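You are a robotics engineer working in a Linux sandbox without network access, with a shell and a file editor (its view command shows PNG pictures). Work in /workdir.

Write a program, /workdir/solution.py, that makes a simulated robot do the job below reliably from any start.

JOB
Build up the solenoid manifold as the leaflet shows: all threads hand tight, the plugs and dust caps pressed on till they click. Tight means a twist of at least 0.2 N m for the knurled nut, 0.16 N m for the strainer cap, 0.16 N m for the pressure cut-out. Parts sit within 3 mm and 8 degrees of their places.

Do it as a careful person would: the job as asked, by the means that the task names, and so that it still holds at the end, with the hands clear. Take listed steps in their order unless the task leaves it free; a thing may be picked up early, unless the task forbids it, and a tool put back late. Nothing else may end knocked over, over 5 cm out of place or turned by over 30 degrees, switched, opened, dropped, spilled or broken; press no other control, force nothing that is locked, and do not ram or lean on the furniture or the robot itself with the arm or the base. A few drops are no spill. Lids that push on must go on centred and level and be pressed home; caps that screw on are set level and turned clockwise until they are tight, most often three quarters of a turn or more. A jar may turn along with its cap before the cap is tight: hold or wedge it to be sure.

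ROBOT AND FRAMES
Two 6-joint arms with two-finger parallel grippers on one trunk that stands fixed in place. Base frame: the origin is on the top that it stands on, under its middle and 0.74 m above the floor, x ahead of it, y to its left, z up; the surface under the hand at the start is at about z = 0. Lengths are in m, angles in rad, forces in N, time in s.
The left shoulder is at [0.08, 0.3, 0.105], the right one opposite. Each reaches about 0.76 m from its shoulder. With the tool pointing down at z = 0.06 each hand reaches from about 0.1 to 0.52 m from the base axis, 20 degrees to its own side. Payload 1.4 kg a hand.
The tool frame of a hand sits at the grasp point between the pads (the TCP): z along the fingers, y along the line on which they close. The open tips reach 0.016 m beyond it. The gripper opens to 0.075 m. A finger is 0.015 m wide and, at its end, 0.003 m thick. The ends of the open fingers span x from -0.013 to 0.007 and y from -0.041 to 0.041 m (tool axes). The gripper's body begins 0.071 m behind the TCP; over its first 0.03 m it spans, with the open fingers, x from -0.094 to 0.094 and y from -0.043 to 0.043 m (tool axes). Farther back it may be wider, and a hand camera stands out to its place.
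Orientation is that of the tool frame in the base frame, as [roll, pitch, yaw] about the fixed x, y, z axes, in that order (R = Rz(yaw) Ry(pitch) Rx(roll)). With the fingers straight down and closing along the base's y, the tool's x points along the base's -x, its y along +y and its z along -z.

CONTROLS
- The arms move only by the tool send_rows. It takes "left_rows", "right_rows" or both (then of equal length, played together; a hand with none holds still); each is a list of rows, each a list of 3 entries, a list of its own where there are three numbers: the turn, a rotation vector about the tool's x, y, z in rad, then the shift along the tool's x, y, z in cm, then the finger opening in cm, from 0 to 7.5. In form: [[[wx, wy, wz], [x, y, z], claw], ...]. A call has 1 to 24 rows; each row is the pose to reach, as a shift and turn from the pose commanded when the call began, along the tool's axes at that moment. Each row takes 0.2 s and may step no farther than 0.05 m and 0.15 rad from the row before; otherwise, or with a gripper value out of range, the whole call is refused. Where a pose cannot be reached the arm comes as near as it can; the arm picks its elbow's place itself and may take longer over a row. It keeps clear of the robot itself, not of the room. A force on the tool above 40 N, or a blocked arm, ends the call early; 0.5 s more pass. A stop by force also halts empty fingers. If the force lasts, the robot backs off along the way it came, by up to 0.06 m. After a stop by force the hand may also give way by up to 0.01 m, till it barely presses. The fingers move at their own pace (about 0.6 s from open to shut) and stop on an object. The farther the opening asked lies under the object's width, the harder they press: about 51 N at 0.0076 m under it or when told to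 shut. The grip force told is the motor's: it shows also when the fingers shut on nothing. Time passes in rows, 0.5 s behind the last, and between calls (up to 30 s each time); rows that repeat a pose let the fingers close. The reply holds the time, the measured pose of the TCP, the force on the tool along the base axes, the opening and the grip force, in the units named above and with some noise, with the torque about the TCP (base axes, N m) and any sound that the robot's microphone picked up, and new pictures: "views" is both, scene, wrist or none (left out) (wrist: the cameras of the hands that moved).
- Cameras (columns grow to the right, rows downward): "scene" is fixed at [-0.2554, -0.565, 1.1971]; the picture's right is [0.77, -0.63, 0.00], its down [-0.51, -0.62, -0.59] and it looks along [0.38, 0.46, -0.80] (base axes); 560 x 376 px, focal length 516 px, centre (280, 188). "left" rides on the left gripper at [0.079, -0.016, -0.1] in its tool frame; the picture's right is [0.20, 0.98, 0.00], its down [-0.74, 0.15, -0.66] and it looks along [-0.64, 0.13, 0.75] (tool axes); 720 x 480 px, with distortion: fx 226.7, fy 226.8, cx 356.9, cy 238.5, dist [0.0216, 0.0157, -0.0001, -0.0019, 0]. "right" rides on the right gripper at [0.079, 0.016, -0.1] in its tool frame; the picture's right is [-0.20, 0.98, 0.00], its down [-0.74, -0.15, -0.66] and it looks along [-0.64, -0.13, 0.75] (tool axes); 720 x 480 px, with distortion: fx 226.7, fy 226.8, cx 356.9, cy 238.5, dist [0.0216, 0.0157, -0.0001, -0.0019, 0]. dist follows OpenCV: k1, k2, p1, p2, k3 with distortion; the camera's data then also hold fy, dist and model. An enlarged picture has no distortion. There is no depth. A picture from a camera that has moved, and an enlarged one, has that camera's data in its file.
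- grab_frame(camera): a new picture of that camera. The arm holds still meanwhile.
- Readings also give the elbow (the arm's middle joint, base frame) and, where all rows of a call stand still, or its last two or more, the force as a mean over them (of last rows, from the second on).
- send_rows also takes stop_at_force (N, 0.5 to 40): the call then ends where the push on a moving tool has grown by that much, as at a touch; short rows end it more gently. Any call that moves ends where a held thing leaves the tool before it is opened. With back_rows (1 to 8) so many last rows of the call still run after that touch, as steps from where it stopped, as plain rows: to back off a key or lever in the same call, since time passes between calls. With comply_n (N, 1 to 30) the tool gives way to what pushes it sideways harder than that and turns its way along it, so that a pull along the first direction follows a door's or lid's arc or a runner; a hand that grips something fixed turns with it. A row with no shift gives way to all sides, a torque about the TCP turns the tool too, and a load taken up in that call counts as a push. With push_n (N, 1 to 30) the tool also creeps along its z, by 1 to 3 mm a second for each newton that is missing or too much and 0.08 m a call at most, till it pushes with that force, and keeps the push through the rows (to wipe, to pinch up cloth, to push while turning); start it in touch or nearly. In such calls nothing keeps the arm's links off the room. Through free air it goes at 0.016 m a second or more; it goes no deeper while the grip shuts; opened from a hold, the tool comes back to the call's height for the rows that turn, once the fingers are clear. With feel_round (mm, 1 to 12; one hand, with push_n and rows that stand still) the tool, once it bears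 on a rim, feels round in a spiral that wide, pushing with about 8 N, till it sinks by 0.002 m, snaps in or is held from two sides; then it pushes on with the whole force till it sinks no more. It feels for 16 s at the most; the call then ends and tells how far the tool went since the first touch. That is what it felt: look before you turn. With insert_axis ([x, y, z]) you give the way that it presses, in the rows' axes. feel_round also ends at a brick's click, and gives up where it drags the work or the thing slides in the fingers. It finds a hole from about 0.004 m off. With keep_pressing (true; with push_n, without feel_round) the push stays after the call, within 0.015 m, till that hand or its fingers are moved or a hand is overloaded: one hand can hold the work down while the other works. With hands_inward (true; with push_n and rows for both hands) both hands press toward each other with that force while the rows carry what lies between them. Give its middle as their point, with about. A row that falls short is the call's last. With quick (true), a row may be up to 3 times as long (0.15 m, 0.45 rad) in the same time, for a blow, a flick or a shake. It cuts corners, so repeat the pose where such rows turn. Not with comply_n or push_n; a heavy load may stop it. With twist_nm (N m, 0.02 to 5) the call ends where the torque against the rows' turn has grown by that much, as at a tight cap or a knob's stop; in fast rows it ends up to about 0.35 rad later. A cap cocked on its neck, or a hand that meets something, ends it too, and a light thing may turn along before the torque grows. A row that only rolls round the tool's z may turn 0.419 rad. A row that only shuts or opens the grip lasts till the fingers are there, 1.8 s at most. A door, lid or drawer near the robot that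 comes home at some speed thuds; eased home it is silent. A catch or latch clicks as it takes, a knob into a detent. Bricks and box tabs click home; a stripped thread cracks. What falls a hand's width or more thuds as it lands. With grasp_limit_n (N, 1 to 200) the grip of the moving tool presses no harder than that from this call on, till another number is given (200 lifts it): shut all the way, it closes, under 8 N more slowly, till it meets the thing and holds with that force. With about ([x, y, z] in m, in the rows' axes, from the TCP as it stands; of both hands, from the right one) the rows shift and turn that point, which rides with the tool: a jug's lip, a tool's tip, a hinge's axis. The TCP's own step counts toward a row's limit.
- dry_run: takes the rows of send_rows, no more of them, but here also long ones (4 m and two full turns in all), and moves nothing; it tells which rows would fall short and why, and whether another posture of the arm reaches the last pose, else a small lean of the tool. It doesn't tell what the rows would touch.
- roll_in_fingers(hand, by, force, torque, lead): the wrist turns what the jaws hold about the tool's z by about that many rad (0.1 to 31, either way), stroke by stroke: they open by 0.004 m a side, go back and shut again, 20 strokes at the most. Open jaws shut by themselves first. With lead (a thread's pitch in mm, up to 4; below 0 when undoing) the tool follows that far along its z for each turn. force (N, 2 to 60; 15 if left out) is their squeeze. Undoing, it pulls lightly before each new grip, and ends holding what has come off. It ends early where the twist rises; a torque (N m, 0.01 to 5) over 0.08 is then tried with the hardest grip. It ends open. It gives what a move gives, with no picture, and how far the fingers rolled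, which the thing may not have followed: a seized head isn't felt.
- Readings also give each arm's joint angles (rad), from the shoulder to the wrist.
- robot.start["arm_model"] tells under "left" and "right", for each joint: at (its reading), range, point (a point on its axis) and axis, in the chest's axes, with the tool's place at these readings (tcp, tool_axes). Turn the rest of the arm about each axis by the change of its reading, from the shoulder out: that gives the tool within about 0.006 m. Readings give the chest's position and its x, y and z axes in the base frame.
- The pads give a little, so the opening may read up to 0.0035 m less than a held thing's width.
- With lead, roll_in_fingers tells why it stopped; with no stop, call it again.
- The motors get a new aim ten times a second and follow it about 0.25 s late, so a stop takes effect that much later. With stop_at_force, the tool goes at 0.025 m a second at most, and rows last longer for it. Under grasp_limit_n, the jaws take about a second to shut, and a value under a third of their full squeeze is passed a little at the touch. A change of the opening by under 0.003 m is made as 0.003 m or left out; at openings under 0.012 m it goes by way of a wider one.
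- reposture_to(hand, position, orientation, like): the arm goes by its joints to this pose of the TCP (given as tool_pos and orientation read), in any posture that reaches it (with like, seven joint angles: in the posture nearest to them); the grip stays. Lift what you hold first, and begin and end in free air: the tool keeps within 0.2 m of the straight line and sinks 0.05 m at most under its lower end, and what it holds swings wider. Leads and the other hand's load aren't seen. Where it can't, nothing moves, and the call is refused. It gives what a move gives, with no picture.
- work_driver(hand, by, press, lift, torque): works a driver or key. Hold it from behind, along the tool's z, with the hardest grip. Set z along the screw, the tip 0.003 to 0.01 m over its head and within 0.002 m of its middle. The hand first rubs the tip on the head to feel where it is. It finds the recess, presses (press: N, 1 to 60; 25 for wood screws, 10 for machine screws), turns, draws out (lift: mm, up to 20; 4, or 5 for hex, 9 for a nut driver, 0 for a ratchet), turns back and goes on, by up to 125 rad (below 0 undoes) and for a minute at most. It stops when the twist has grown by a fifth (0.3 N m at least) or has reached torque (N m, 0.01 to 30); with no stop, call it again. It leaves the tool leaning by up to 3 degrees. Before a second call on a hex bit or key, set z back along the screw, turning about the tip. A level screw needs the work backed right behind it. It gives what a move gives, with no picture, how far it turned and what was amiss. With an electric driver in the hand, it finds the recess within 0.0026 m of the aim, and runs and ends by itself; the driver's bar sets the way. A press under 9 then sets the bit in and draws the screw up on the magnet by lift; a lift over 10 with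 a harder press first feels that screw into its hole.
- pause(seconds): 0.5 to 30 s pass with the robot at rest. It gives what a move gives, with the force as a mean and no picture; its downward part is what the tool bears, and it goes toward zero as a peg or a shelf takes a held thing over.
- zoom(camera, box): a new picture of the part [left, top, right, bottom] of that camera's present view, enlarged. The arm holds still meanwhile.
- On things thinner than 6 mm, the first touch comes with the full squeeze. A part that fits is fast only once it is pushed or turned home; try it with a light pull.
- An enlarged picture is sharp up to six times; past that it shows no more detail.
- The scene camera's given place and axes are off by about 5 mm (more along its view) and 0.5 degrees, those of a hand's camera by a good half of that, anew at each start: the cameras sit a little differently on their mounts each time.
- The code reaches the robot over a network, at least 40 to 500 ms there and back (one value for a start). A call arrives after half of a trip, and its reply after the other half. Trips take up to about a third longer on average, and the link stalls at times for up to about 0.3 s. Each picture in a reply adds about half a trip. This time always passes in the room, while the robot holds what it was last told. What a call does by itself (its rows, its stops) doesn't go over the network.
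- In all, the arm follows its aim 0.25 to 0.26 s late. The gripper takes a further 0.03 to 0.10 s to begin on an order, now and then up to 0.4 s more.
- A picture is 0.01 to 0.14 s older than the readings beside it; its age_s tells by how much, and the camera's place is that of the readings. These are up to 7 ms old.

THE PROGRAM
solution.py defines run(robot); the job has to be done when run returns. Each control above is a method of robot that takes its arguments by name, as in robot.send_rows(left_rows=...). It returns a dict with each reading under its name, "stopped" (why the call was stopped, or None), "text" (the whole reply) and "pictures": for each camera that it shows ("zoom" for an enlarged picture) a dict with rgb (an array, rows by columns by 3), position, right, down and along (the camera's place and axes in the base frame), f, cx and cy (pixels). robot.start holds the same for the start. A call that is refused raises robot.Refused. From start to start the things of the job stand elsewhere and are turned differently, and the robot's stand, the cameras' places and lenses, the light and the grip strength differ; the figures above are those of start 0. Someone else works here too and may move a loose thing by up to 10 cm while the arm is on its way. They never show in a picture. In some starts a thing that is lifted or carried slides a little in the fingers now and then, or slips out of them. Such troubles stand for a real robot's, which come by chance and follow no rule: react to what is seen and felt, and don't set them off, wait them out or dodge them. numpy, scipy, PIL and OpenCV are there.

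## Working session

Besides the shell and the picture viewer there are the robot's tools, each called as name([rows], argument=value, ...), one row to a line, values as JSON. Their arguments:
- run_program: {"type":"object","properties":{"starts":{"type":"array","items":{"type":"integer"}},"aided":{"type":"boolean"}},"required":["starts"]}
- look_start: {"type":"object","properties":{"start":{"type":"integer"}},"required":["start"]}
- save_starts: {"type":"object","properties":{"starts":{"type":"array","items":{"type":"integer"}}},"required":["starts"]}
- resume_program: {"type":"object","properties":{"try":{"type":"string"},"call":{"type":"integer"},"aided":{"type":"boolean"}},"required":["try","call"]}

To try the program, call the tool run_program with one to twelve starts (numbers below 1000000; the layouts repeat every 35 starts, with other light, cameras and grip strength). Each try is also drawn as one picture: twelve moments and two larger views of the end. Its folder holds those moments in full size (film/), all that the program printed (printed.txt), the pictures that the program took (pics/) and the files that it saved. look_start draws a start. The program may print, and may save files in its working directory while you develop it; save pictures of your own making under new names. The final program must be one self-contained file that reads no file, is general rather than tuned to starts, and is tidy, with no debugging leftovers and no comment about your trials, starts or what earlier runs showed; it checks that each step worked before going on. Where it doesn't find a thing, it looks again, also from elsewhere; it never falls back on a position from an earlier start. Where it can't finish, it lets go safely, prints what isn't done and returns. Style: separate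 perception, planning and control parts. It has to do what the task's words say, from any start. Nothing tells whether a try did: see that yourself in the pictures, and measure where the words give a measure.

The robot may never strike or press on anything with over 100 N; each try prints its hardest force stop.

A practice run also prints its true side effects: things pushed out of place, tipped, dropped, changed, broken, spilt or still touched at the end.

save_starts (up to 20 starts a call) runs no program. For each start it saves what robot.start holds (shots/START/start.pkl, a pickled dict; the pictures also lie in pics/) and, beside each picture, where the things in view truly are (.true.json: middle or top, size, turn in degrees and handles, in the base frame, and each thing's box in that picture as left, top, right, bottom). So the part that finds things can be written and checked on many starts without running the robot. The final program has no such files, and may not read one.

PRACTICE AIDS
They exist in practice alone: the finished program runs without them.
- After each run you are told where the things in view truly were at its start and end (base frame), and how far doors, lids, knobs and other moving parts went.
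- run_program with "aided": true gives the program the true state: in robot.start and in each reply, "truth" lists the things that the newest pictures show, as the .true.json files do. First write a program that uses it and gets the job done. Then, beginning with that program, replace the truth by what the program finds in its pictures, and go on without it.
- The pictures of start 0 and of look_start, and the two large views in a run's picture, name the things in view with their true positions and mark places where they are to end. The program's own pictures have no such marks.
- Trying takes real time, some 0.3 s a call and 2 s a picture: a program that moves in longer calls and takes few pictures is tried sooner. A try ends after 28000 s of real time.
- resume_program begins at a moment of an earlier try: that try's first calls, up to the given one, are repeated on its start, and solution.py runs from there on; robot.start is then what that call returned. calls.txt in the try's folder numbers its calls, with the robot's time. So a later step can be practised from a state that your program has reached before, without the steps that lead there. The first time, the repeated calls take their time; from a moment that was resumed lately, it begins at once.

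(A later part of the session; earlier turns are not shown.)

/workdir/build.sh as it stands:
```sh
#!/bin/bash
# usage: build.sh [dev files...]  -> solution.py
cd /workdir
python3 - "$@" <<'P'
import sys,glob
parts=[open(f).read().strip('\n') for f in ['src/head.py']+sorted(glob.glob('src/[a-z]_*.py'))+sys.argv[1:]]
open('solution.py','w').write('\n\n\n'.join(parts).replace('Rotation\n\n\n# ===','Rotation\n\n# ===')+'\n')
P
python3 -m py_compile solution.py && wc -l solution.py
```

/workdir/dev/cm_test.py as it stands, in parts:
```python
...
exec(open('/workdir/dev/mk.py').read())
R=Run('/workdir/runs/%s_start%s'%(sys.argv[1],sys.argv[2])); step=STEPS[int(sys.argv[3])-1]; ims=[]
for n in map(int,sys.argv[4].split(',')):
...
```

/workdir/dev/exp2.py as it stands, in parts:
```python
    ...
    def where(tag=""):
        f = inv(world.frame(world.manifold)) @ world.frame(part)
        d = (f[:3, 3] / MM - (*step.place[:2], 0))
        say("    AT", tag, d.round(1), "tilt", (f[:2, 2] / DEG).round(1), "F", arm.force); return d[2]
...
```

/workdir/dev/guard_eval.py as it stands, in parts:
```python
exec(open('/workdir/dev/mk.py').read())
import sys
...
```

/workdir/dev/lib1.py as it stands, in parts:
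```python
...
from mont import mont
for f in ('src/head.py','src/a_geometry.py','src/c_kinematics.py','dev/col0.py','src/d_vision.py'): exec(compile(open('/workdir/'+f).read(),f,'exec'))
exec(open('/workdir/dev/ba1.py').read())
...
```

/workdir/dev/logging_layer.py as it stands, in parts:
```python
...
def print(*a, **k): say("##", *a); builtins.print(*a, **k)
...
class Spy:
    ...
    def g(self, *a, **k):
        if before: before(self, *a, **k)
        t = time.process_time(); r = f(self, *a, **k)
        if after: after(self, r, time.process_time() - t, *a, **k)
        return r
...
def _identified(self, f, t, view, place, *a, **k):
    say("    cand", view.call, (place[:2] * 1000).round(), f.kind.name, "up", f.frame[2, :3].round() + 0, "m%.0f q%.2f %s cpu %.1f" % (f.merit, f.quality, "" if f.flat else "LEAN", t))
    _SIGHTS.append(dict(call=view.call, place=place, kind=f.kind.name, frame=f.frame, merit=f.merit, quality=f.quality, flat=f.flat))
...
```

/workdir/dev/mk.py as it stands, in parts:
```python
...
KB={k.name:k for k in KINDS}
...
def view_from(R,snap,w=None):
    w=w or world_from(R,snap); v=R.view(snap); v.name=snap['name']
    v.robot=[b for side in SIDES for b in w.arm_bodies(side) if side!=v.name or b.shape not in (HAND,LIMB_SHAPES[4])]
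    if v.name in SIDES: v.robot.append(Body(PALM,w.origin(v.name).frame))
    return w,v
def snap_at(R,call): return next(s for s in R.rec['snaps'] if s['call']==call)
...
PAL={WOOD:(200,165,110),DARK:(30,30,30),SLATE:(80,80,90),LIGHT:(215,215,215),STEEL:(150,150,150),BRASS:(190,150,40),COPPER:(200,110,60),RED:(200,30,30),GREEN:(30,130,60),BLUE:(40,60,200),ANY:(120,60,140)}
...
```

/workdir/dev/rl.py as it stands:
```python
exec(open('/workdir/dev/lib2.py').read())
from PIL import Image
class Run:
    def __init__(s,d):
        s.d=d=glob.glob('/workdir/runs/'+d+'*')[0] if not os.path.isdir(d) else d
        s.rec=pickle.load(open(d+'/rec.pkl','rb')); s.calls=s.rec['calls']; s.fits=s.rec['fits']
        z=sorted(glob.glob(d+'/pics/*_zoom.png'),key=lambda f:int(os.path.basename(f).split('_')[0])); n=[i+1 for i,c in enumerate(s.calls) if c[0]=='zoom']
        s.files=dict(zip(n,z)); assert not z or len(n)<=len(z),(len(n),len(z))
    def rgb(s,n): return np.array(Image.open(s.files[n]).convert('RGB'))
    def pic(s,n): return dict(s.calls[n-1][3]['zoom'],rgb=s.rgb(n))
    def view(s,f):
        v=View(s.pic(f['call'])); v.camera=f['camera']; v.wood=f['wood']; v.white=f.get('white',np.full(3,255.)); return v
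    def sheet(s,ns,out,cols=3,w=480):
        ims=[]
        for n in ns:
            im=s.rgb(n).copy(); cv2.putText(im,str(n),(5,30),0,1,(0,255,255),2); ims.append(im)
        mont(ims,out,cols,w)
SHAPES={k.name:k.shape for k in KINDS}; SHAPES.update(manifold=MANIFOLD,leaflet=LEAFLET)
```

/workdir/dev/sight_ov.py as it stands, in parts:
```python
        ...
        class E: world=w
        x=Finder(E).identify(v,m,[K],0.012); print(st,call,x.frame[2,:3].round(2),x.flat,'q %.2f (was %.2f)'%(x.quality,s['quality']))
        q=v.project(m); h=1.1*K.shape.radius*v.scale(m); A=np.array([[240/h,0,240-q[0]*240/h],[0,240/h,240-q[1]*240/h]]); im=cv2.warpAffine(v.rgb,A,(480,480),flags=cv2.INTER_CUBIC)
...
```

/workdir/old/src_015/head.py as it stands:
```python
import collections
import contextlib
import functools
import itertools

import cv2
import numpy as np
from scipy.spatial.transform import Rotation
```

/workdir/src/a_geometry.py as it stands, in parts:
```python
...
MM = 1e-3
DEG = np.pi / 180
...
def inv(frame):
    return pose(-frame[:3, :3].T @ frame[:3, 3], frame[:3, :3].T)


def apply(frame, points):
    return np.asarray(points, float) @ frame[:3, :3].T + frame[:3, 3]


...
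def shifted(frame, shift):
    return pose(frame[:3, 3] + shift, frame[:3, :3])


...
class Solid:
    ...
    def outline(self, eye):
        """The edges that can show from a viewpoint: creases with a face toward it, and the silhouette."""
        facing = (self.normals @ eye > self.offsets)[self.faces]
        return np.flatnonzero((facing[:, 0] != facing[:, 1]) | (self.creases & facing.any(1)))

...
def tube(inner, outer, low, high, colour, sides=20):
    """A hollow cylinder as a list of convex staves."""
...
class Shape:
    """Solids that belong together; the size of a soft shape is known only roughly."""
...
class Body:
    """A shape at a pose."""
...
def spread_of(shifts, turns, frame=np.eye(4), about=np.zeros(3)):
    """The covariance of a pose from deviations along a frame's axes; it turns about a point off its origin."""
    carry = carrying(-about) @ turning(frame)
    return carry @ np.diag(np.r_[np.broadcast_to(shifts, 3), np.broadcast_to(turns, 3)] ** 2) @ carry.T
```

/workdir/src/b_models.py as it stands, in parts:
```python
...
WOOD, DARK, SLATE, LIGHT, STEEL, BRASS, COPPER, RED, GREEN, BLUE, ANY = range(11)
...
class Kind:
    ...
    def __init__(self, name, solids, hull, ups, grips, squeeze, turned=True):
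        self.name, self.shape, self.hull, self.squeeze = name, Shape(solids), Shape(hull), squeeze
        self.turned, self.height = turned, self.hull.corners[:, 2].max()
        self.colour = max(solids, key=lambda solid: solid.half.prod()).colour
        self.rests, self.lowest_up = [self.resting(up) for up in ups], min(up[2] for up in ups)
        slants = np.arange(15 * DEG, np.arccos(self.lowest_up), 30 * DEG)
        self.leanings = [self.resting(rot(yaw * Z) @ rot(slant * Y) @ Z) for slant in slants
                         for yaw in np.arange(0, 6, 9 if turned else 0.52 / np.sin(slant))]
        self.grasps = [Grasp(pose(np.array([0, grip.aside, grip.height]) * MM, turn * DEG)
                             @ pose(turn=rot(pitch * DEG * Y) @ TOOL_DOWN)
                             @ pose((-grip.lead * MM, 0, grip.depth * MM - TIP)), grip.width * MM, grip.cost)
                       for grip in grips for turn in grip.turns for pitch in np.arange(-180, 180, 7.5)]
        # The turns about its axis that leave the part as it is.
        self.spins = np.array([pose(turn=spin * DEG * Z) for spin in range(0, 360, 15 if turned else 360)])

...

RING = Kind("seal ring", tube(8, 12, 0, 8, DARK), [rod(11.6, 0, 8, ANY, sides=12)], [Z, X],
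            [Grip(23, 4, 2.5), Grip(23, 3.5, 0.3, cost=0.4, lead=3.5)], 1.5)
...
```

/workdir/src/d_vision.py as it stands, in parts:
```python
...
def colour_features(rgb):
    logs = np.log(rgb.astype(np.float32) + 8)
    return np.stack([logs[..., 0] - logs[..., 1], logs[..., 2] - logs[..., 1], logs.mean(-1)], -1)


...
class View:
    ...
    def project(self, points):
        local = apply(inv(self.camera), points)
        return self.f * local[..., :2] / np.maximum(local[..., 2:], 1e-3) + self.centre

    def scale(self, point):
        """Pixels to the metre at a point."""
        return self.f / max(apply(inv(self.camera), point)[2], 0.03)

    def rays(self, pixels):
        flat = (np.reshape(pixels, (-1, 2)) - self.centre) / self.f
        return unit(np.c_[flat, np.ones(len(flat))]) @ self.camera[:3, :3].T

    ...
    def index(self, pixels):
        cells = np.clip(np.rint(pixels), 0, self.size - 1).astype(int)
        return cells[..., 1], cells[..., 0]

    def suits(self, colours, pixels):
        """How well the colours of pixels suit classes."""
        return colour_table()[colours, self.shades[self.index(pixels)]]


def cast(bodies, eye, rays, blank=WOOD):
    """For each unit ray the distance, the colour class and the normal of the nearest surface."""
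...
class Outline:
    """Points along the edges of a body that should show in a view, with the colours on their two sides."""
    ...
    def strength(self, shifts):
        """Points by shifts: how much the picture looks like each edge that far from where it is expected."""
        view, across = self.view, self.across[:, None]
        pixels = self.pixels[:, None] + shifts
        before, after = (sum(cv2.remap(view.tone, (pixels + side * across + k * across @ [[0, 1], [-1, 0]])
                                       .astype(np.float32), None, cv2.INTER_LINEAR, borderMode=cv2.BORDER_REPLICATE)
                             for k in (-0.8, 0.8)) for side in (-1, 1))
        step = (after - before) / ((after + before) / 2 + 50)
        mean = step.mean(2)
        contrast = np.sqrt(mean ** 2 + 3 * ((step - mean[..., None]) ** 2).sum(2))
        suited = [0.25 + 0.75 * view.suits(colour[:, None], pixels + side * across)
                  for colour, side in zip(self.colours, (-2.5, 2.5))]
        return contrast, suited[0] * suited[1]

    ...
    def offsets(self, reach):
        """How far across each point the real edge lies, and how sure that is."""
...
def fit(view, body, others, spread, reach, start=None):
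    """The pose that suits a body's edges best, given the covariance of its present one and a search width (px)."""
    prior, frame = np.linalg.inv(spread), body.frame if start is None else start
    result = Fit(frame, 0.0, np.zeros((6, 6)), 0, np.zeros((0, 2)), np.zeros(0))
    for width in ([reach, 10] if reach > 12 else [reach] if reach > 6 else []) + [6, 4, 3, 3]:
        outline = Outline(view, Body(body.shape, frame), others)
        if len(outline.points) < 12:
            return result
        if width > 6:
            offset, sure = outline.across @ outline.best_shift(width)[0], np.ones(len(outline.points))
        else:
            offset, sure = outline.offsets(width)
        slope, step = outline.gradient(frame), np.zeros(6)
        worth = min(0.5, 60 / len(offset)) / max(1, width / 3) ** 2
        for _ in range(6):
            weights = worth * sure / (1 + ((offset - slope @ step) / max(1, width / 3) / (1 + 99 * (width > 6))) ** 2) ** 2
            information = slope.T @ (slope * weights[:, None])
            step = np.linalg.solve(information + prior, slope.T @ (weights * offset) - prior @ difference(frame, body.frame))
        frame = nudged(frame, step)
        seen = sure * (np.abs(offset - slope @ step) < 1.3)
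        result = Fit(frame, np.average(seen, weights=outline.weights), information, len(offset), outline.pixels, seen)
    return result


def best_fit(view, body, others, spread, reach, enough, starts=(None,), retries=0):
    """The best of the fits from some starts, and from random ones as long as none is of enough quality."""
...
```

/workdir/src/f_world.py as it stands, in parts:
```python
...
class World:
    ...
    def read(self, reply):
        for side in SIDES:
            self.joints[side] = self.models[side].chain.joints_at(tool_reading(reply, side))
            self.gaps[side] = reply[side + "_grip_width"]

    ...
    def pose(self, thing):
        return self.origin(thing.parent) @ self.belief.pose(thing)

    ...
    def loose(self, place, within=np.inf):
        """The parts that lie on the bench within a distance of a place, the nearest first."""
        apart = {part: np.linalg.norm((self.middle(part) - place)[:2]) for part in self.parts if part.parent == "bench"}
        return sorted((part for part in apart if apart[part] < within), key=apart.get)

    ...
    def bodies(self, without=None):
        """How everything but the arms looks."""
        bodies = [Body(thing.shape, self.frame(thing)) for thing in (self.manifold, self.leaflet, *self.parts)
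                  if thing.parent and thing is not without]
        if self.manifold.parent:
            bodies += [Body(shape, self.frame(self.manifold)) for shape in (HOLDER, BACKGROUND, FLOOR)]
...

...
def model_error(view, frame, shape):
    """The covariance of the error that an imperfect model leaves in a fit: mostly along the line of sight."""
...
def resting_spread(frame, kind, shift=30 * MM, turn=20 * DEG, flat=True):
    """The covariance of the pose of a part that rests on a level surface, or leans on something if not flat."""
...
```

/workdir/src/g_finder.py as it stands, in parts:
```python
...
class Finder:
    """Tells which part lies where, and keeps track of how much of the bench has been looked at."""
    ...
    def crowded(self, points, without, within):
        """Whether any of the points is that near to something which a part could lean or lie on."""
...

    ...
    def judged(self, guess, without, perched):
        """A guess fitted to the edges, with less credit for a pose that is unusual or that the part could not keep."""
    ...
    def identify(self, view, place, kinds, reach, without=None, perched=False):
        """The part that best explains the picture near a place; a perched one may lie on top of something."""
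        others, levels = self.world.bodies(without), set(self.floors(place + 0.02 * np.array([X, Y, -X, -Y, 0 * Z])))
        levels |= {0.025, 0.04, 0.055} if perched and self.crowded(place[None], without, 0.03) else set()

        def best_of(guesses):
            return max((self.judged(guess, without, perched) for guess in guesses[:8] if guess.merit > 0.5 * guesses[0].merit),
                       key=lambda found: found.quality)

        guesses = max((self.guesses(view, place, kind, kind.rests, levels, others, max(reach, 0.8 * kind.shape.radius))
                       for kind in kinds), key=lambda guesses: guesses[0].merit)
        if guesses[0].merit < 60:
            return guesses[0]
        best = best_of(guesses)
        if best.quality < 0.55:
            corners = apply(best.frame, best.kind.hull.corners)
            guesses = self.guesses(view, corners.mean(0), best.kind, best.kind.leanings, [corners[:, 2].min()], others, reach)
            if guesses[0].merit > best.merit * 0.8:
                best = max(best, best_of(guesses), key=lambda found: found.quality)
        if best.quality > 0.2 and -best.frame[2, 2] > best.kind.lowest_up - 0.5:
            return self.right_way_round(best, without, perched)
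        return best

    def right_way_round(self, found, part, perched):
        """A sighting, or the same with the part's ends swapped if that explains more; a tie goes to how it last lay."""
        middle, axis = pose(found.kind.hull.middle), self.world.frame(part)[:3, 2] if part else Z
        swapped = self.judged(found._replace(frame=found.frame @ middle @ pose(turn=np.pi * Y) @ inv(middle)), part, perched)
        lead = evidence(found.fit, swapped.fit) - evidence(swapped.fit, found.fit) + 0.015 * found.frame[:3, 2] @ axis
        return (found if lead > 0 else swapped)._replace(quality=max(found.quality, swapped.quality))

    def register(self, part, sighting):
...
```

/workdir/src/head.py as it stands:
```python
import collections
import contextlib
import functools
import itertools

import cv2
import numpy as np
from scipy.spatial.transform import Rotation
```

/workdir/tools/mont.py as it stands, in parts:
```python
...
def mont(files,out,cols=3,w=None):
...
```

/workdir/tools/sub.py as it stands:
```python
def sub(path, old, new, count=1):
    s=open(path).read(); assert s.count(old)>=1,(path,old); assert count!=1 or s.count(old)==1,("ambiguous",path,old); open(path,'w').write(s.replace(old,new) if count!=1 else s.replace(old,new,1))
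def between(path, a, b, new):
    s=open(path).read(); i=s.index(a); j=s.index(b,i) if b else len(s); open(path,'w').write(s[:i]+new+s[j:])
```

View /workdir/pics/a.png

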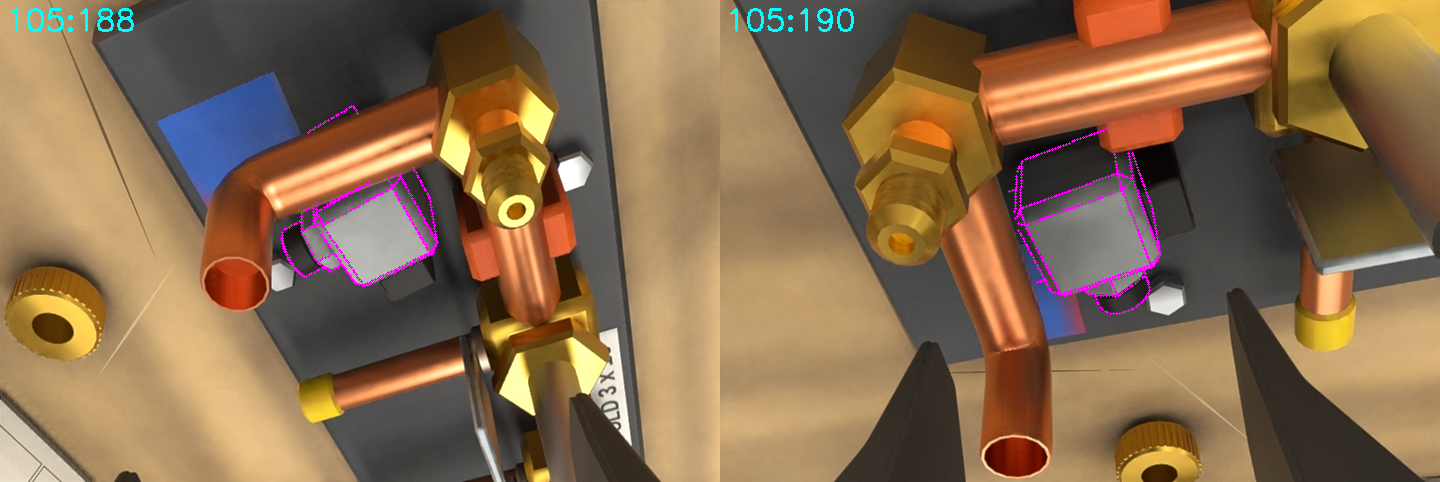

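```bash
cd /workdir && python3 - <<'E'
import sys; sys.path.insert(0,'tools')
from sub import *
sub('src/b_models.py','''        self.colour = max(solids, key=lambda solid: solid.half.prod()).colour
''','''        bulk = max(solids, key=lambda solid: solid.half.prod())
        self.colour, self.bulk_middle = bulk.colour, bulk.middle
''')
between('src/g_finder.py','''        middle, axis = pose(found.kind.hull.middle)''','''        lead = evidence(''','''        middle, axis = pose(found.kind.hull.middle), self.world.frame(part)[:3, 2] if part else Z
        frame = found.frame @ middle @ pose(turn=np.pi * Y) @ inv(middle)
        frame = shifted(frame, (apply(found.frame, found.kind.bulk_middle) - apply(frame, found.kind.bulk_middle)) * (1, 1, 0))
        swapped = self.judged(found._replace(frame=frame), part, perched)
''')
E
cat > dev/confirm_test.py <<'E'
# confirm_test.py RUN start:calls -> identify as confirm does, with the believed part
import sys
exec(open('/workdir/dev/mk.py').read())
ims=[]
_ev=evidence
def evidence(a,b):
    e=_ev(a,b); print('   ev %.3f q%.2f n%d'%(e,a.quality,a.count),end=''); return e
for a in sys.argv[2:]:
    s,ns=a.split(':'); R=Run('/workdir/runs/%s_start%s'%(sys.argv[1],s))
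    for n in map(int,ns.split(',')):
        for S in [x for x in R.rec['sights'] if x['call']==n][:1]:
            w,v=view_from(R,snap_at(R,n)); K=KB[S['kind']]
            p=next((p for p in w.loose(S['place'],0.03) if p.kind is K),None)
            class E: world=w
            f=Finder(E).identify(v,S['place'],[K],0.018,p)
            print('\n',s,n,K.name,f.frame[2,:3].round(1),'m%.0f q%.2f'%(f.merit,f.quality),'was %.2f'%S['quality'])
            im=v.rgb.copy()
            if f.fit:
                for q,ok in zip(f.fit.pixels,f.fit.seen): cv2.circle(im,(int(round(q[0])),int(round(q[1]))),1,(0,255,0) if ok>0.3 else (255,0,255),-1)
            c=np.int32(v.project(apply(f.frame,K.hull.middle))); h=int(2*K.shape.radius*v.scale(f.frame[:3,3])); im=np.pad(im,((h,h),(h,h),(0,0)))[c[1]:c[1]+2*h,c[0]:c[0]+2*h]
            im=cv2.resize(im,(300,300),interpolation=cv2.INTER_CUBIC); cv2.putText(im,'%s:%d'%(s,n),(5,20),0,0.6,(0,255,255),2); ims.append(im)
mont(ims,'/workdir/pics/a.png',min(5,len(ims)),300)
E
python3 dev/confirm_test.py 038 105:188,202,206,207; grep -E "cand.*seal ring" runs/038_start108/log.txt | awk '{print}' | sed 's/  */ /g; s/cpu.*//; s/seal ring up//' | awk '{split($0,a," m"); if (a[2]+0>150) print}' | head -30
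```

```text
   ev -0.003 q0.64 n400   ev 0.021 q0.75 n397
 105 188 coil plug [ 1.  0. -0.] m207 q0.75 was 0.34
   ev -0.028 q0.26 n408   ev -0.024 q0.24 n430
 105 202 coil plug [1. 0. 0.] m173 q0.26 was 0.26
   ev 0.011 q0.54 n508   ev -0.004 q0.49 n441
 105 206 coil plug [1. 0. 0.] m426 q0.54 was 0.54
   ev 0.003 q0.50 n471   ev -0.013 q0.41 n478
 105 207 coil plug [1.  0.  0.2] m426 q0.35 was 0.35
 cand 29 [ 33. 861.]  [1. 0. 0.] m163 q0.39 LEAN 
 cand 48 [312. 585.]  [0. 0. 1.] m291 q0.88 
 cand 64 [270. 450.]  [0. 0. 1.] m286 q0.89 
 cand 112 [576. 462.]  [0. 0. 1.] m485 q0.42 
 cand 454 [274. 462.]  [0. 0. 1.] m295 q0.81 
 cand 487 [315. 599.]  [0. 0. 1.] m298 q0.79 
 cand 543 [ 33. 867.]  [1. 0. 0.] m163 q0.43 LEAN 
 cand 549 [573. 459.]  [0. 0. 1.] m495 q0.36 
 cand 678 [576. 462.]  [0. 0. 1.] m389 q0.41 
 cand 687 [ 165. -420.]  [1. 0. 0.] m299 q0.52 LEAN 
 cand 703 [ 30. 867.]  [1. 0. 0.] m161 q0.43 LEAN 
 cand 737 [576. 462.]  [0. 0. 1.] m475 q0.39 
 cand 758 [ 30. 864.]  [1. 0. 0.] m162 q0.41 LEAN 
 cand 765 [573. 459.]  [0. 0. 1.] m501 q0.37 
 cand 805 [576. 459.]  [0. 0. 1.] m504 q0.36 
 cand 872 [579. 459.]  [0. 0. 1.] m402 q0.50 
 cand 876 [576. 460.]  [0. 0. 1.] m326 q0.45 
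 cand 902 [574. 461.]  [0. 0. 1.] m346 q0.47 
 cand 904 [575. 459.]  [0. 0. 1.] m345 q0.45 
 cand 906 [575. 459.]  [0. 0. 1.] m348 q0.45 
 cand 908 [575. 459.]  [0. 0. 1.] m348 q0.46 
 cand 910 [575. 459.]  [0. 0. 1.] m347 q0.42 
 cand 912 [575. 459.]  [0. 0. 1.] m349 q0.46 
 cand 914 [575. 459.]  [0. 0. 1.] m348 q0.46 
 cand 916 [575. 459.]  [0. 0. 1.] m349 q0.47 
 cand 918 [575. 459.]  [0. 0. 1.] m336 q0.45 
 cand 920 [575. 459.]  [0. 0. 1.] m345 q0.44 
 cand 922 [575. 460.]  [0. 0. 1.] m348 q0.44 
 cand 924 [575. 459.]  [0. 0. 1.] m345 q0.43 
 cand 926 [575. 460.]  [0. 0. 1.] m347 q0.45 
```

View /workdir/pics/a.png

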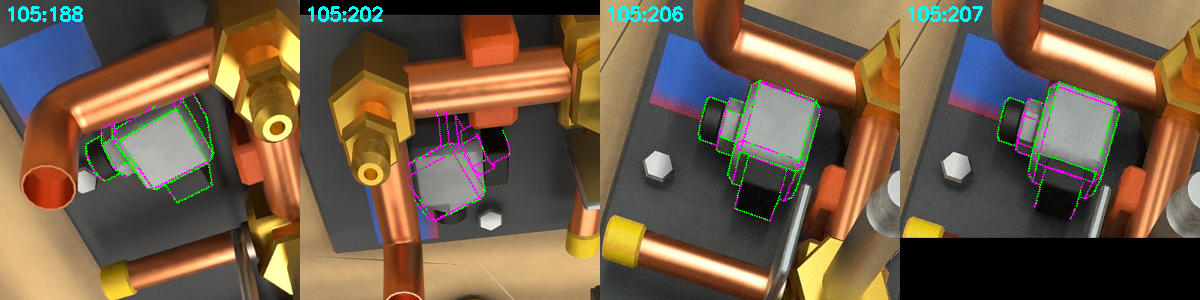

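```bash
cd /workdir && python3 dev/confirm_test.py 038 108:112,549,678,872,904,687,454,29 | grep seal
```

```text
 108 112 seal ring [0. 0. 1.] m485 q0.42 was 0.42
 108 549 seal ring [0. 0. 1.] m495 q0.36 was 0.36
 108 678 seal ring [0. 0. 1.] m389 q0.41 was 0.41
 108 872 seal ring [0. 0. 1.] m402 q0.50 was 0.50
 108 904 seal ring [0. 0. 1.] m345 q0.45 was 0.45
 108 687 seal ring [ 1.  -0.   0.1] m299 q0.53 was 0.52
 108 454 seal ring [0. 0. 1.] m295 q0.81 was 0.81
 108 29 seal ring [1.  0.  0.2] m162 q0.39 was 0.39
```

View /workdir/pics/a.png

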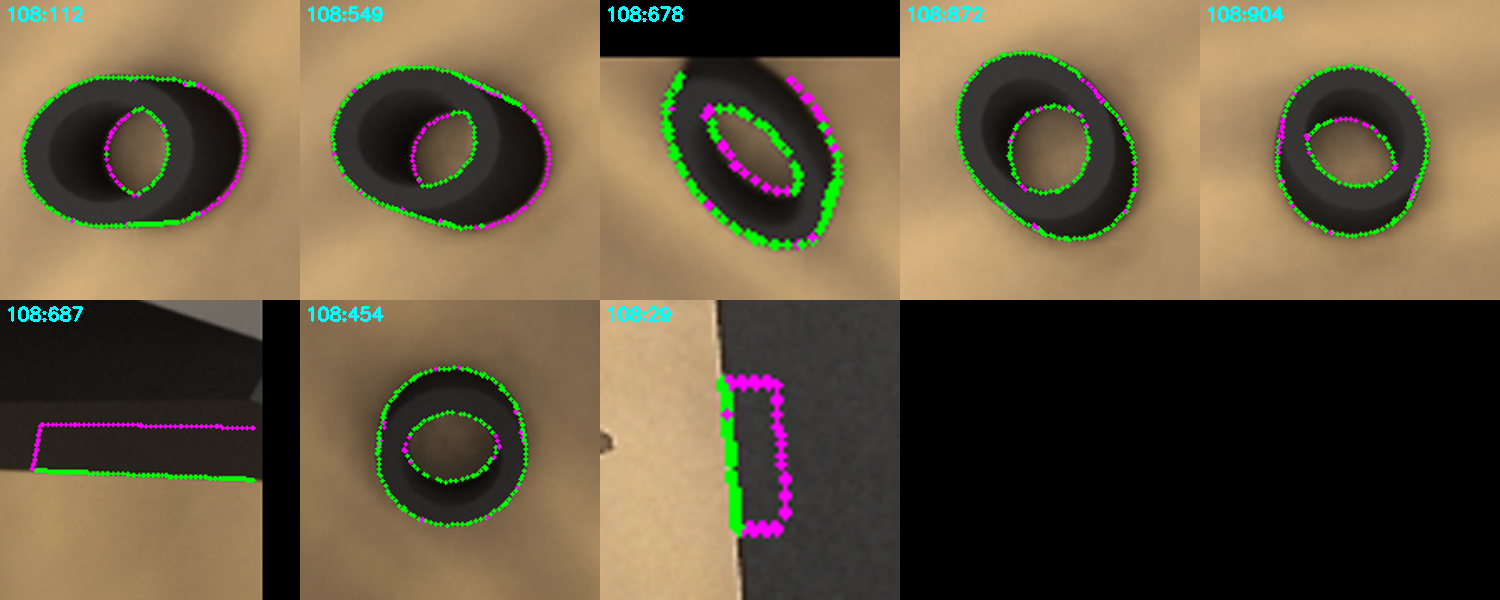

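```bash
cd /workdir && python3 - <<'E'
exec(open('/workdir/dev/mk.py').read())
np.set_printoptions(precision=2,suppress=True,linewidth=200)
R=Run('/workdir/runs/038_start108')
for n in (112,904,454):
    S=[x for x in R.rec['sights'] if x['call']==n][0]; w,v=view_from(R,snap_at(R,n)); p=next((p for p in w.loose(S['place'],0.03)),None)
    class E: world=w
    f=Finder(E).identify(v,S['place'],[RING],0.018,p)
    o=Outline(v,Body(RING.shape,f.fit.frame),w.bodies(p)); off,sure=o.offsets(3)
    c,su=o.strength(off[:,None,None]*o.across[:,None])
    print(n,'scale',v.scale(S['place']),'wood',v.wood,'contrast',np.percentile(c,[10,50,90]),'suited',np.percentile(su,[10,50,90]),'off',np.percentile(abs(off),[50,90]))
    for side,col in zip((-2.5,2.5),o.colours):
        for cc in np.unique(col):
            px=(o.pixels+(side+off[:,None])*o.across)[col==cc]; print('   ',cc,len(px),'feat',np.median(colour_features(v.tone[v.index(px)])-v.wood,axis=0),'suits',np.percentile(v.suits(cc,px),[25,50,75]))
E
```

```text
112 scale 3690.8369540380945 wood [ 0.18 -0.3   4.98] contrast [0.28 0.46 0.51] suited [0.89 1.   1.  ] off [0.6  2.29]
    0 54 feat [-0.01  0.01 -0.21] suits [1. 1. 1.]
    1 194 feat [-0.1   0.22 -1.08] suits [1. 1. 1.]
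    0 196 feat [-0.    0.02 -0.4 ] suits [1. 1. 1.]
    1 52 feat [-0.1   0.21 -1.08] suits [1. 1. 1.]
904 scale 3624.2044682374635 wood [ 0.18 -0.3   5.  ] contrast [0.28 0.42 0.47] suited [0.95 1.   1.  ] off [0.8  1.78]
    0 40 feat [-0.    0.05 -0.28] suits [1. 1. 1.]
    1 181 feat [-0.12  0.24 -1.05] suits [1. 1. 1.]
    0 186 feat [-0.01  0.02 -0.34] suits [1. 1. 1.]
    1 35 feat [-0.12  0.24 -1.08] suits [1. 1. 1.]
454 scale 3639.814966648286 wood [ 0.19 -0.3   4.81] contrast [0.22 0.38 0.44] suited [0.8 1.  1. ] off [0.68 1.81]
    0 30 feat [-0.01  0.05 -0.42] suits [0.92 1.   1.  ]
    1 173 feat [-0.12  0.24 -1.07] suits [1. 1. 1.]
    0 175 feat [-0.01  0.05 -0.44] suits [1. 1. 1.]
    1 28 feat [-0.12  0.23 -1.12] suits [1. 1. 1.]
```

```bash
cd /workdir && python3 - <<'E'
import sys; sys.path.insert(0,'tools')
from sub import *
sub('src/d_vision.py','''        seen = sure * (np.abs(offset - slope @ step) < 1.3)
''','''        leeway = np.where((outline.colours == DARK).any(0), 2.0, 1.3)  # Blur eats into dark things.
        seen = sure * (np.abs(offset - slope @ step) < leeway)
''')
sub('src/g_finder.py','''        best = best_of(guesses)
        if best.quality < 0.55:
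''','''        best = best_of(guesses)
        if best.quality < 0.55 and without:
            frame = self.world.frame(without)
            flat = any(rest[2, :3] @ frame[2, :3] > np.cos(2 * DEG) for rest in best.kind.rests)
            best = max(best, best_of([best._replace(frame=frame, flat=flat)]), key=lambda found: found.quality)
        if best.quality < 0.55:
''')
E
python3 dev/confirm_test.py 038 108:112,549,678,872,904,687,454,29 | grep seal; cat dev/ident_eval.py | head -30
```

```text
 108 112 seal ring [0. 0. 1.] m485 q0.51 was 0.42
 108 549 seal ring [0. 0. 1.] m495 q0.49 was 0.36
 108 678 seal ring [0. 0. 1.] m389 q0.61 was 0.41
 108 872 seal ring [0. 0. 1.] m402 q0.63 was 0.50
 108 904 seal ring [0. 0. 1.] m345 q0.63 was 0.45
 108 687 seal ring [ 1.  -0.   0.1] m299 q0.53 was 0.52
 108 454 seal ring [0. 0. 1.] m295 q0.88 was 0.81
 108 29 seal ring [1.  0.  0.2] m162 q0.40 was 0.39
exec(open('/workdir/dev/mk.py').read())
__name__='x'; exec(open('/workdir/dev/surv_eval.py').read().split('\n',1)[1]); __name__='__main__'
class E0: pass
def finder_for(R,call):
    w,v=view_from(R,snap_at(R,call)); e=E0(); e.world=w; return Finder(e),w,v
def evaluate(d):
    R=Run(d); T=truths(R); out=[]
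    # gauge
    errs=[]
    for name,parent,f in R.rec['end']['things']:
        if name in KB:
            c=apply(f,KB[name].hull.middle); t=min(T,key=lambda t:np.linalg.norm(t['centre']-c)); errs.append(c-t['centre'])
    g=np.median(errs,0)*(1,1,0)
    for s in R.rec['sights']:
        F,w,v=finder_for(R,s['call']); place=s['place']; kind=KB[s['kind']]
        me=next((p for p in w.loose(place,0.002) if p.kind is kind),None)
        t0=time.process_time()
        kinds=[kind] if me else [k for k in KINDS if k.colour==kind.colour]
        f=F.identify(v,place,kinds,0.018,me)
        c=apply(f.frame,f.kind.hull.middle)
        C=[t for t in T if t['name']==NAME.get(f.kind.name,f.kind.name)]; t=min(C,key=lambda t:np.linalg.norm(t['centre']+g-c))
        e=c-g-t['centre']; tilt=np.arccos(f.frame[2,2].clip(-1,1))/DEG
        ok=np.linalg.norm(e)<0.014 or (f.kind.name=='blue dust cap' and f.merit>250)
        right=ok and abs(tilt-t['tilt'])<8 and (abs(e[2])<2.5*MM)
        out.append(dict(run=d,call=s['call'],cam=v.name,kind=f.kind.name,merit=f.merit,q=f.quality,flat=f.flat,ok=ok,right=right,e=e,tilt=tilt,ttilt=t['tilt'],frame=f.frame,cpu=time.process_time()-t0,me=bool(me)))
    return out
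if len(sys.argv)>1:
    import multiprocessing as mp
    cv2.setNumThreads(1)
    with mp.Pool(2) as p: res=sum(p.map(evaluate,sys.argv[1:]),[])
```

```bash
cd /workdir && grep -n "def tube" -A12 src/a_geometry.py; cat > dev/ring_dims.py <<'E'
exec(open('/workdir/dev/mk.py').read())
np.set_printoptions(precision=2,suppress=True,linewidth=200)
dims=[(8,12,0,8),(8.2,12,0,8),(8.4,12,0,8),(8.2,11.8,0,8),(8,12,0.5,8),(8.2,12,0.5,8),(8.2,11.8,0.5,8),(8,12,1,8),(8.2,12,1,8),(7.8,12,0.5,8)]
SH=[Shape(tube(*d,DARK)) for d in dims]; Q=[]
for d in sorted(glob.glob('/workdir/runs/038_start*')):
    R=Run(d); k=0
    for S in R.rec['sights']:
        if S['kind']=='seal ring' and S['flat'] and S['frame'][2,2]>0.9 and S['merit']>200 and S['quality']>0.3 and k<7:
            k+=1; w,v=view_from(R,snap_at(R,S['call'])); p=next(iter(w.loose(S['place'],0.02)),None)
            sp=resting_spread(S['frame'],RING,4*MM)+model_error(v,S['frame'],RING.shape)+spread_of(1.5*MM,0.5*DEG)
            r=[best_fit(v,Body(s,S['frame']),w.bodies(p),sp,12,0.65) for s in SH]
            Q.append([v.name=='scene']+[x.quality for x in r]+[x.frame[2,3]/MM for x in r])
Q=np.array(Q); n=len(dims)
for sc in (0,1):
    m=Q[:,0]==sc; print(sc,m.sum(),'\nmean',Q[m,1:n+1].mean(0),'\nmin ',Q[m,1:n+1].min(0),'\nz   ',Q[m,n+1:].mean(0))
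E
python3 dev/ring_dims.py
```

```text
151:def tube(inner, outer, low, high, colour, sides=20):
152-    """A hollow cylinder as a list of convex staves."""
153-    staves = []
154-    for k in range(sides):
155-        a, b = (np.array([np.cos(t), np.sin(t)]) * 2 / (1 + np.cos(np.pi / sides))
156-                for t in 2 * np.pi * np.array([k - 0.01, k + 1.01]) / sides)
157-        staves.append(Solid(np.array([[(*p, z) for p in (inner * a, outer * a, outer * b, inner * b)]
158-                                      for z in (low, high)]) * MM, colour))
159-    return staves
160-
161-
162-class Shape:
163-    """Solids that belong together; the size of a soft shape is known only roughly."""
0 55 
mean [0.88 0.86 0.82 0.82 0.89 0.85 0.82 0.87 0.82 0.92] 
min  [0.65 0.66 0.65 0.53 0.65 0.66 0.53 0.64 0.62 0.74] 
z    [0.33 0.04 0.03 1.51 0.89 0.96 2.8  1.75 1.77 0.9 ]
1 25 
mean [0.94 0.93 0.9  0.9  0.94 0.92 0.89 0.93 0.91 0.95] 
min  [0.91 0.88 0.8  0.81 0.9  0.85 0.74 0.85 0.8  0.9 ] 
z    [-0.21 -0.42 -0.53  3.58  2.42  2.61  5.88  5.63  5.69  2.65]
```

```bash
cd /workdir && sed -i 's/^dims=.*/dims=[(8,12,0,8),(7.8,12,0,8),(7.6,12,0,8),(7.8,12,0,7.5),(7.6,12,0,7.5),(7.7,12,0,7.7),(7.7,11.9,0,7.6),(7.7,11.9,0,7.2),(7.5,11.9,0,7.2)]/' dev/ring_dims.py && python3 dev/ring_dims.py
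```

```text
0 55 
mean [0.88 0.88 0.86 0.92 0.93 0.92 0.92 0.92 0.94] 
min  [0.65 0.72 0.71 0.74 0.82 0.76 0.69 0.66 0.88] 
z    [0.33 0.59 0.86 1.28 1.44 0.99 2.01 3.03 3.16]
1 25 
mean [0.94 0.95 0.95 0.95 0.95 0.96 0.95 0.95 0.95] 
min  [0.91 0.9  0.89 0.91 0.91 0.93 0.9  0.9  0.89] 
z    [-0.21  0.19  0.95  2.91  3.21  1.93  5.33  7.76  8.4 ]
```

```bash
cd /workdir && python3 dev/ring_sq.py; sed -i 's/tube(8, 12, 0, 8, DARK)/tube(7.6, 12, 0, 7.6, DARK)/' src/b_models.py && echo new && python3 dev/ring_sq.py && python3 dev/confirm_test.py 038 108:112,549,678,872,904,687,454,29 | grep seal
```

```text
20 22 28 q [0.79 0.84 0.84 0.84 0.84 0.84] dz [-6.17 -1.45 -0.61  0.65  1.96  2.71] sd [1.01 1.6  1.59 1.76 1.95 1.87]
22 22.8 22 q [0.86 0.87 0.87 0.87 0.87 0.87] dz [-6.12 -3.01 -2.43 -1.75 -1.04 -0.48] sd [0.81 0.93 0.94 1.   1.07 1.07]
22.8 23.4 10 q [0.83 0.81 0.79 0.8  0.8  0.79] dz [-2.34 -0.49 -0.25  0.24  0.61  1.11] sd [1.19 1.27 1.28 1.3  1.45 1.22]
23.4 25 13 q [0.8  0.8  0.8  0.8  0.81 0.79] dz [-1.09 -0.85 -0.72 -0.69 -0.62 -0.58] sd [0.79 0.74 0.69 0.75 0.86 0.86]
new
20 22 28 q [0.83 0.86 0.87 0.86 0.87 0.84] dz [-5.87 -0.87  0.04  1.3   2.57  3.26] sd [0.92 1.6  1.61 1.79 1.93 1.87]
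22 22.8 22 q [0.88 0.89 0.9  0.9  0.89 0.89] dz [-5.59 -2.4  -1.88 -1.19 -0.47  0.04] sd [0.73 0.87 0.9  0.98 1.06 1.06]
22.8 23.4 10 q [0.82 0.8  0.77 0.78 0.79 0.76] dz [-1.72  0.21  0.51  0.86  1.49  1.67] sd [1.04 1.12 1.31 1.33 1.27 1.49]
23.4 25 13 q [0.81 0.81 0.81 0.8  0.81 0.81] dz [-0.45 -0.12 -0.12  0.02  0.08  0.13] sd [0.9  0.77 0.82 0.82 0.93 0.92]
 108 112 seal ring [0. 0. 1.] m494 q0.54 was 0.42
 108 549 seal ring [0. 0. 1.] m497 q0.49 was 0.36
 108 678 seal ring [0. 0. 1.] m384 q0.56 was 0.41
 108 872 seal ring [0. 0. 1.] m413 q0.60 was 0.50
 108 904 seal ring [0. 0. 1.] m338 q0.61 was 0.45
 108 687 seal ring [ 1.  -0.   0.1] m313 q0.66 was 0.52
 108 454 seal ring [0. 0. 1.] m315 q0.93 was 0.81
 108 29 seal ring [1.  0.  0.2] m155 q0.39 was 0.39
```

```bash
cd /workdir && python3 - <<'E'
exec(open('/workdir/dev/mk.py').read())
np.set_printoptions(precision=2,suppress=True,linewidth=200)
R=Run('/workdir/runs/038_start108')
for n in (112,549,904):
    S=[x for x in R.rec['sights'] if x['call']==n][0]; w,v=view_from(R,snap_at(R,n)); p=next((p for p in w.loose(S['place'],0.03)),None)
    class E: world=w
    F=Finder(E); f=F.identify(v,S['place'],[RING],0.018,p)
    T=R.calls[n-1][2]['truth']; T=T['things'] if isinstance(T,dict) else T
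    core = apply(f.frame, 0.6 * RING.hull.corners + 0.4 * RING.hull.middle)
    print(n,f.quality,f.fit.quality,f.fit.frame[:3,3]/MM,[(t['centre'],t['size']) for t in T if 'ring' in t['name']],F.crowded(core,p,0.1*MM),w.leaflet.parent)
E
```

```text
112 0.5374517218415009 0.837451721841501 [575.73 462.4    1.5 ] [([0.274, 0.461, 0.004], [0.023, 0.023, 0.008]), ([0.315, 0.598, 0.004], [0.023, 0.023, 0.008]), ([0.575, 0.459, 0.004], [0.023, 0.023, 0.008])] True None
549 0.4946619388902079 0.7946619388902079 [573.68 460.15   0.75] [([0.348, 0.286, 0.052], [0.023, 0.023, 0.008]), ([0.342, 0.214, 0.052], [0.023, 0.023, 0.008]), ([0.575, 0.459, 0.004], [0.023, 0.023, 0.008])] True None
904 0.607475878738863 0.907475878738863 [574.78 459.39   1.41] [([0.348, 0.286, 0.052], [0.023, 0.023, 0.008]), ([0.342, 0.214, 0.052], [0.023, 0.023, 0.008]), ([0.575, 0.459, 0.004], [0.023, 0.023, 0.008])] True None
```

```bash
cd /workdir && python3 - <<'E'
import sys; sys.path.insert(0,'tools')
from sub import *
sub('src/d_vision.py','''        leeway = np.where((outline.colours == DARK).any(0), 2.0, 1.3)  # Blur eats into dark things.
        seen = sure * (np.abs(offset - slope @ step) < leeway)
''','''        seen = sure * (np.abs(offset - slope @ step) < 1.3)
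''')
E
sed -i 's/^dims=.*/dims=[(8,12,0,8),(7.8,12,0,7.6),(7.6,12,0,7.6),(7.7,11.9,0,7.6),(7.7,11.8,0,7.7)]/' dev/ring_dims.py && python3 dev/ring_dims.py; python3 dev/confirm_test.py 038 108:687 105:188,202 | grep -E "was"; python3 dev/ring_sq.py
```

```text
0 55 
mean [0.76 0.82 0.82 0.81 0.77] 
min  [0.62 0.66 0.66 0.55 0.51] 
z    [0.33 1.09 1.26 2.01 2.57]
1 25 
mean [0.88 0.9  0.91 0.9  0.87] 
min  [0.83 0.84 0.84 0.83 0.74] 
z    [-0.21  2.34  2.74  5.29  6.78]
 108 687 seal ring [ 1.  -0.   0.1] m313 q0.66 was 0.52
 105 188 coil plug [ 1.  0. -0.] m207 q0.76 was 0.34
 105 202 coil plug [ 1.  0. -0.] m155 q0.35 was 0.26
20 22 28 q [0.71 0.78 0.78 0.78 0.78 0.76] dz [-5.87 -0.87  0.04  1.3   2.57  3.26] sd [0.92 1.6  1.61 1.79 1.93 1.87]
22 22.8 22 q [0.8  0.82 0.82 0.82 0.81 0.81] dz [-5.59 -2.4  -1.88 -1.19 -0.47  0.04] sd [0.73 0.87 0.9  0.98 1.06 1.06]
22.8 23.4 10 q [0.74 0.7  0.68 0.68 0.69 0.66] dz [-1.72  0.21  0.51  0.86  1.49  1.67] sd [1.04 1.12 1.31 1.33 1.27 1.49]
23.4 25 13 q [0.71 0.71 0.71 0.71 0.71 0.71] dz [-0.45 -0.12 -0.12  0.02  0.08  0.13] sd [0.9  0.77 0.82 0.82 0.93 0.92]
```

```bash
cd /workdir && python3 - <<'E'
exec(open('/workdir/dev/mk.py').read())
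R=Run('/workdir/runs/038_start108'); ims=[]
for n in (686,687):
    w,v=view_from(R,snap_at(R,n)); g=np.stack(np.meshgrid(np.arange(0,720,3),np.arange(0,480,3)),-1)
    c=cast([*w.bodies(),*v.robot],v.eye,v.rays(g))[1].reshape(g.shape[:2]); ims+=[v.rgb,cv2.resize(np.array([PAL[k] for k in range(11)],np.uint8)[c],(720,480))]
mont(ims,'pics/a.png',4,360)
E
```

```text
(no output)
```

View /workdir/pics/a.png

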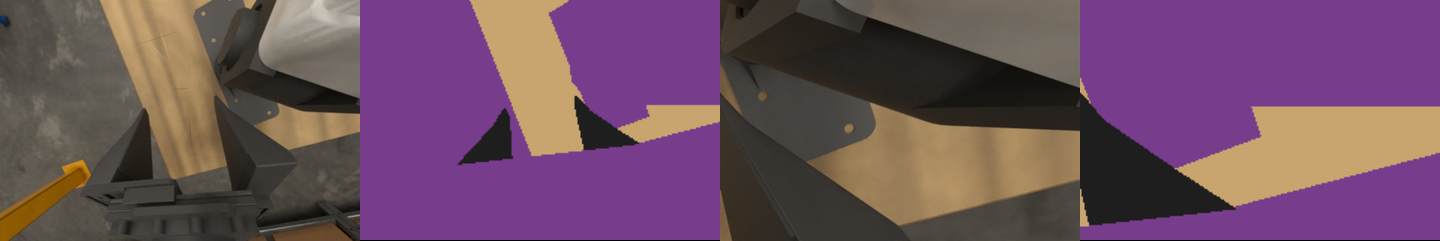

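```bash
cd /workdir && ./build.sh dev/logging_layer.py && python3 tools/flakes.py solution.py | head -30
```

```text
2734 solution.py
unused local angles lathe
unused local grow lathe
unused local ring block
unused local a tube
unused local b tube
unused local z tube
unused local scales squeezed_ring
unused local side finger_shape
unused local z finger_shape
unused local square match
unused local rays match
unused local links arm_bodies
unused local size tiles
unused local y find_manifold
unused local local floors
unused local known blots
unused local centre judged
unused local tool exits
unused local station add
unused local drop put_away
unused local marks rows_along
unused local way glide
unused local height stir
unused local twist stir
unused globals ['NUT', 'os']
long line 437 126
long line 1382 127
long line 1396 126
long line 1407 127
long line 2659 174
```

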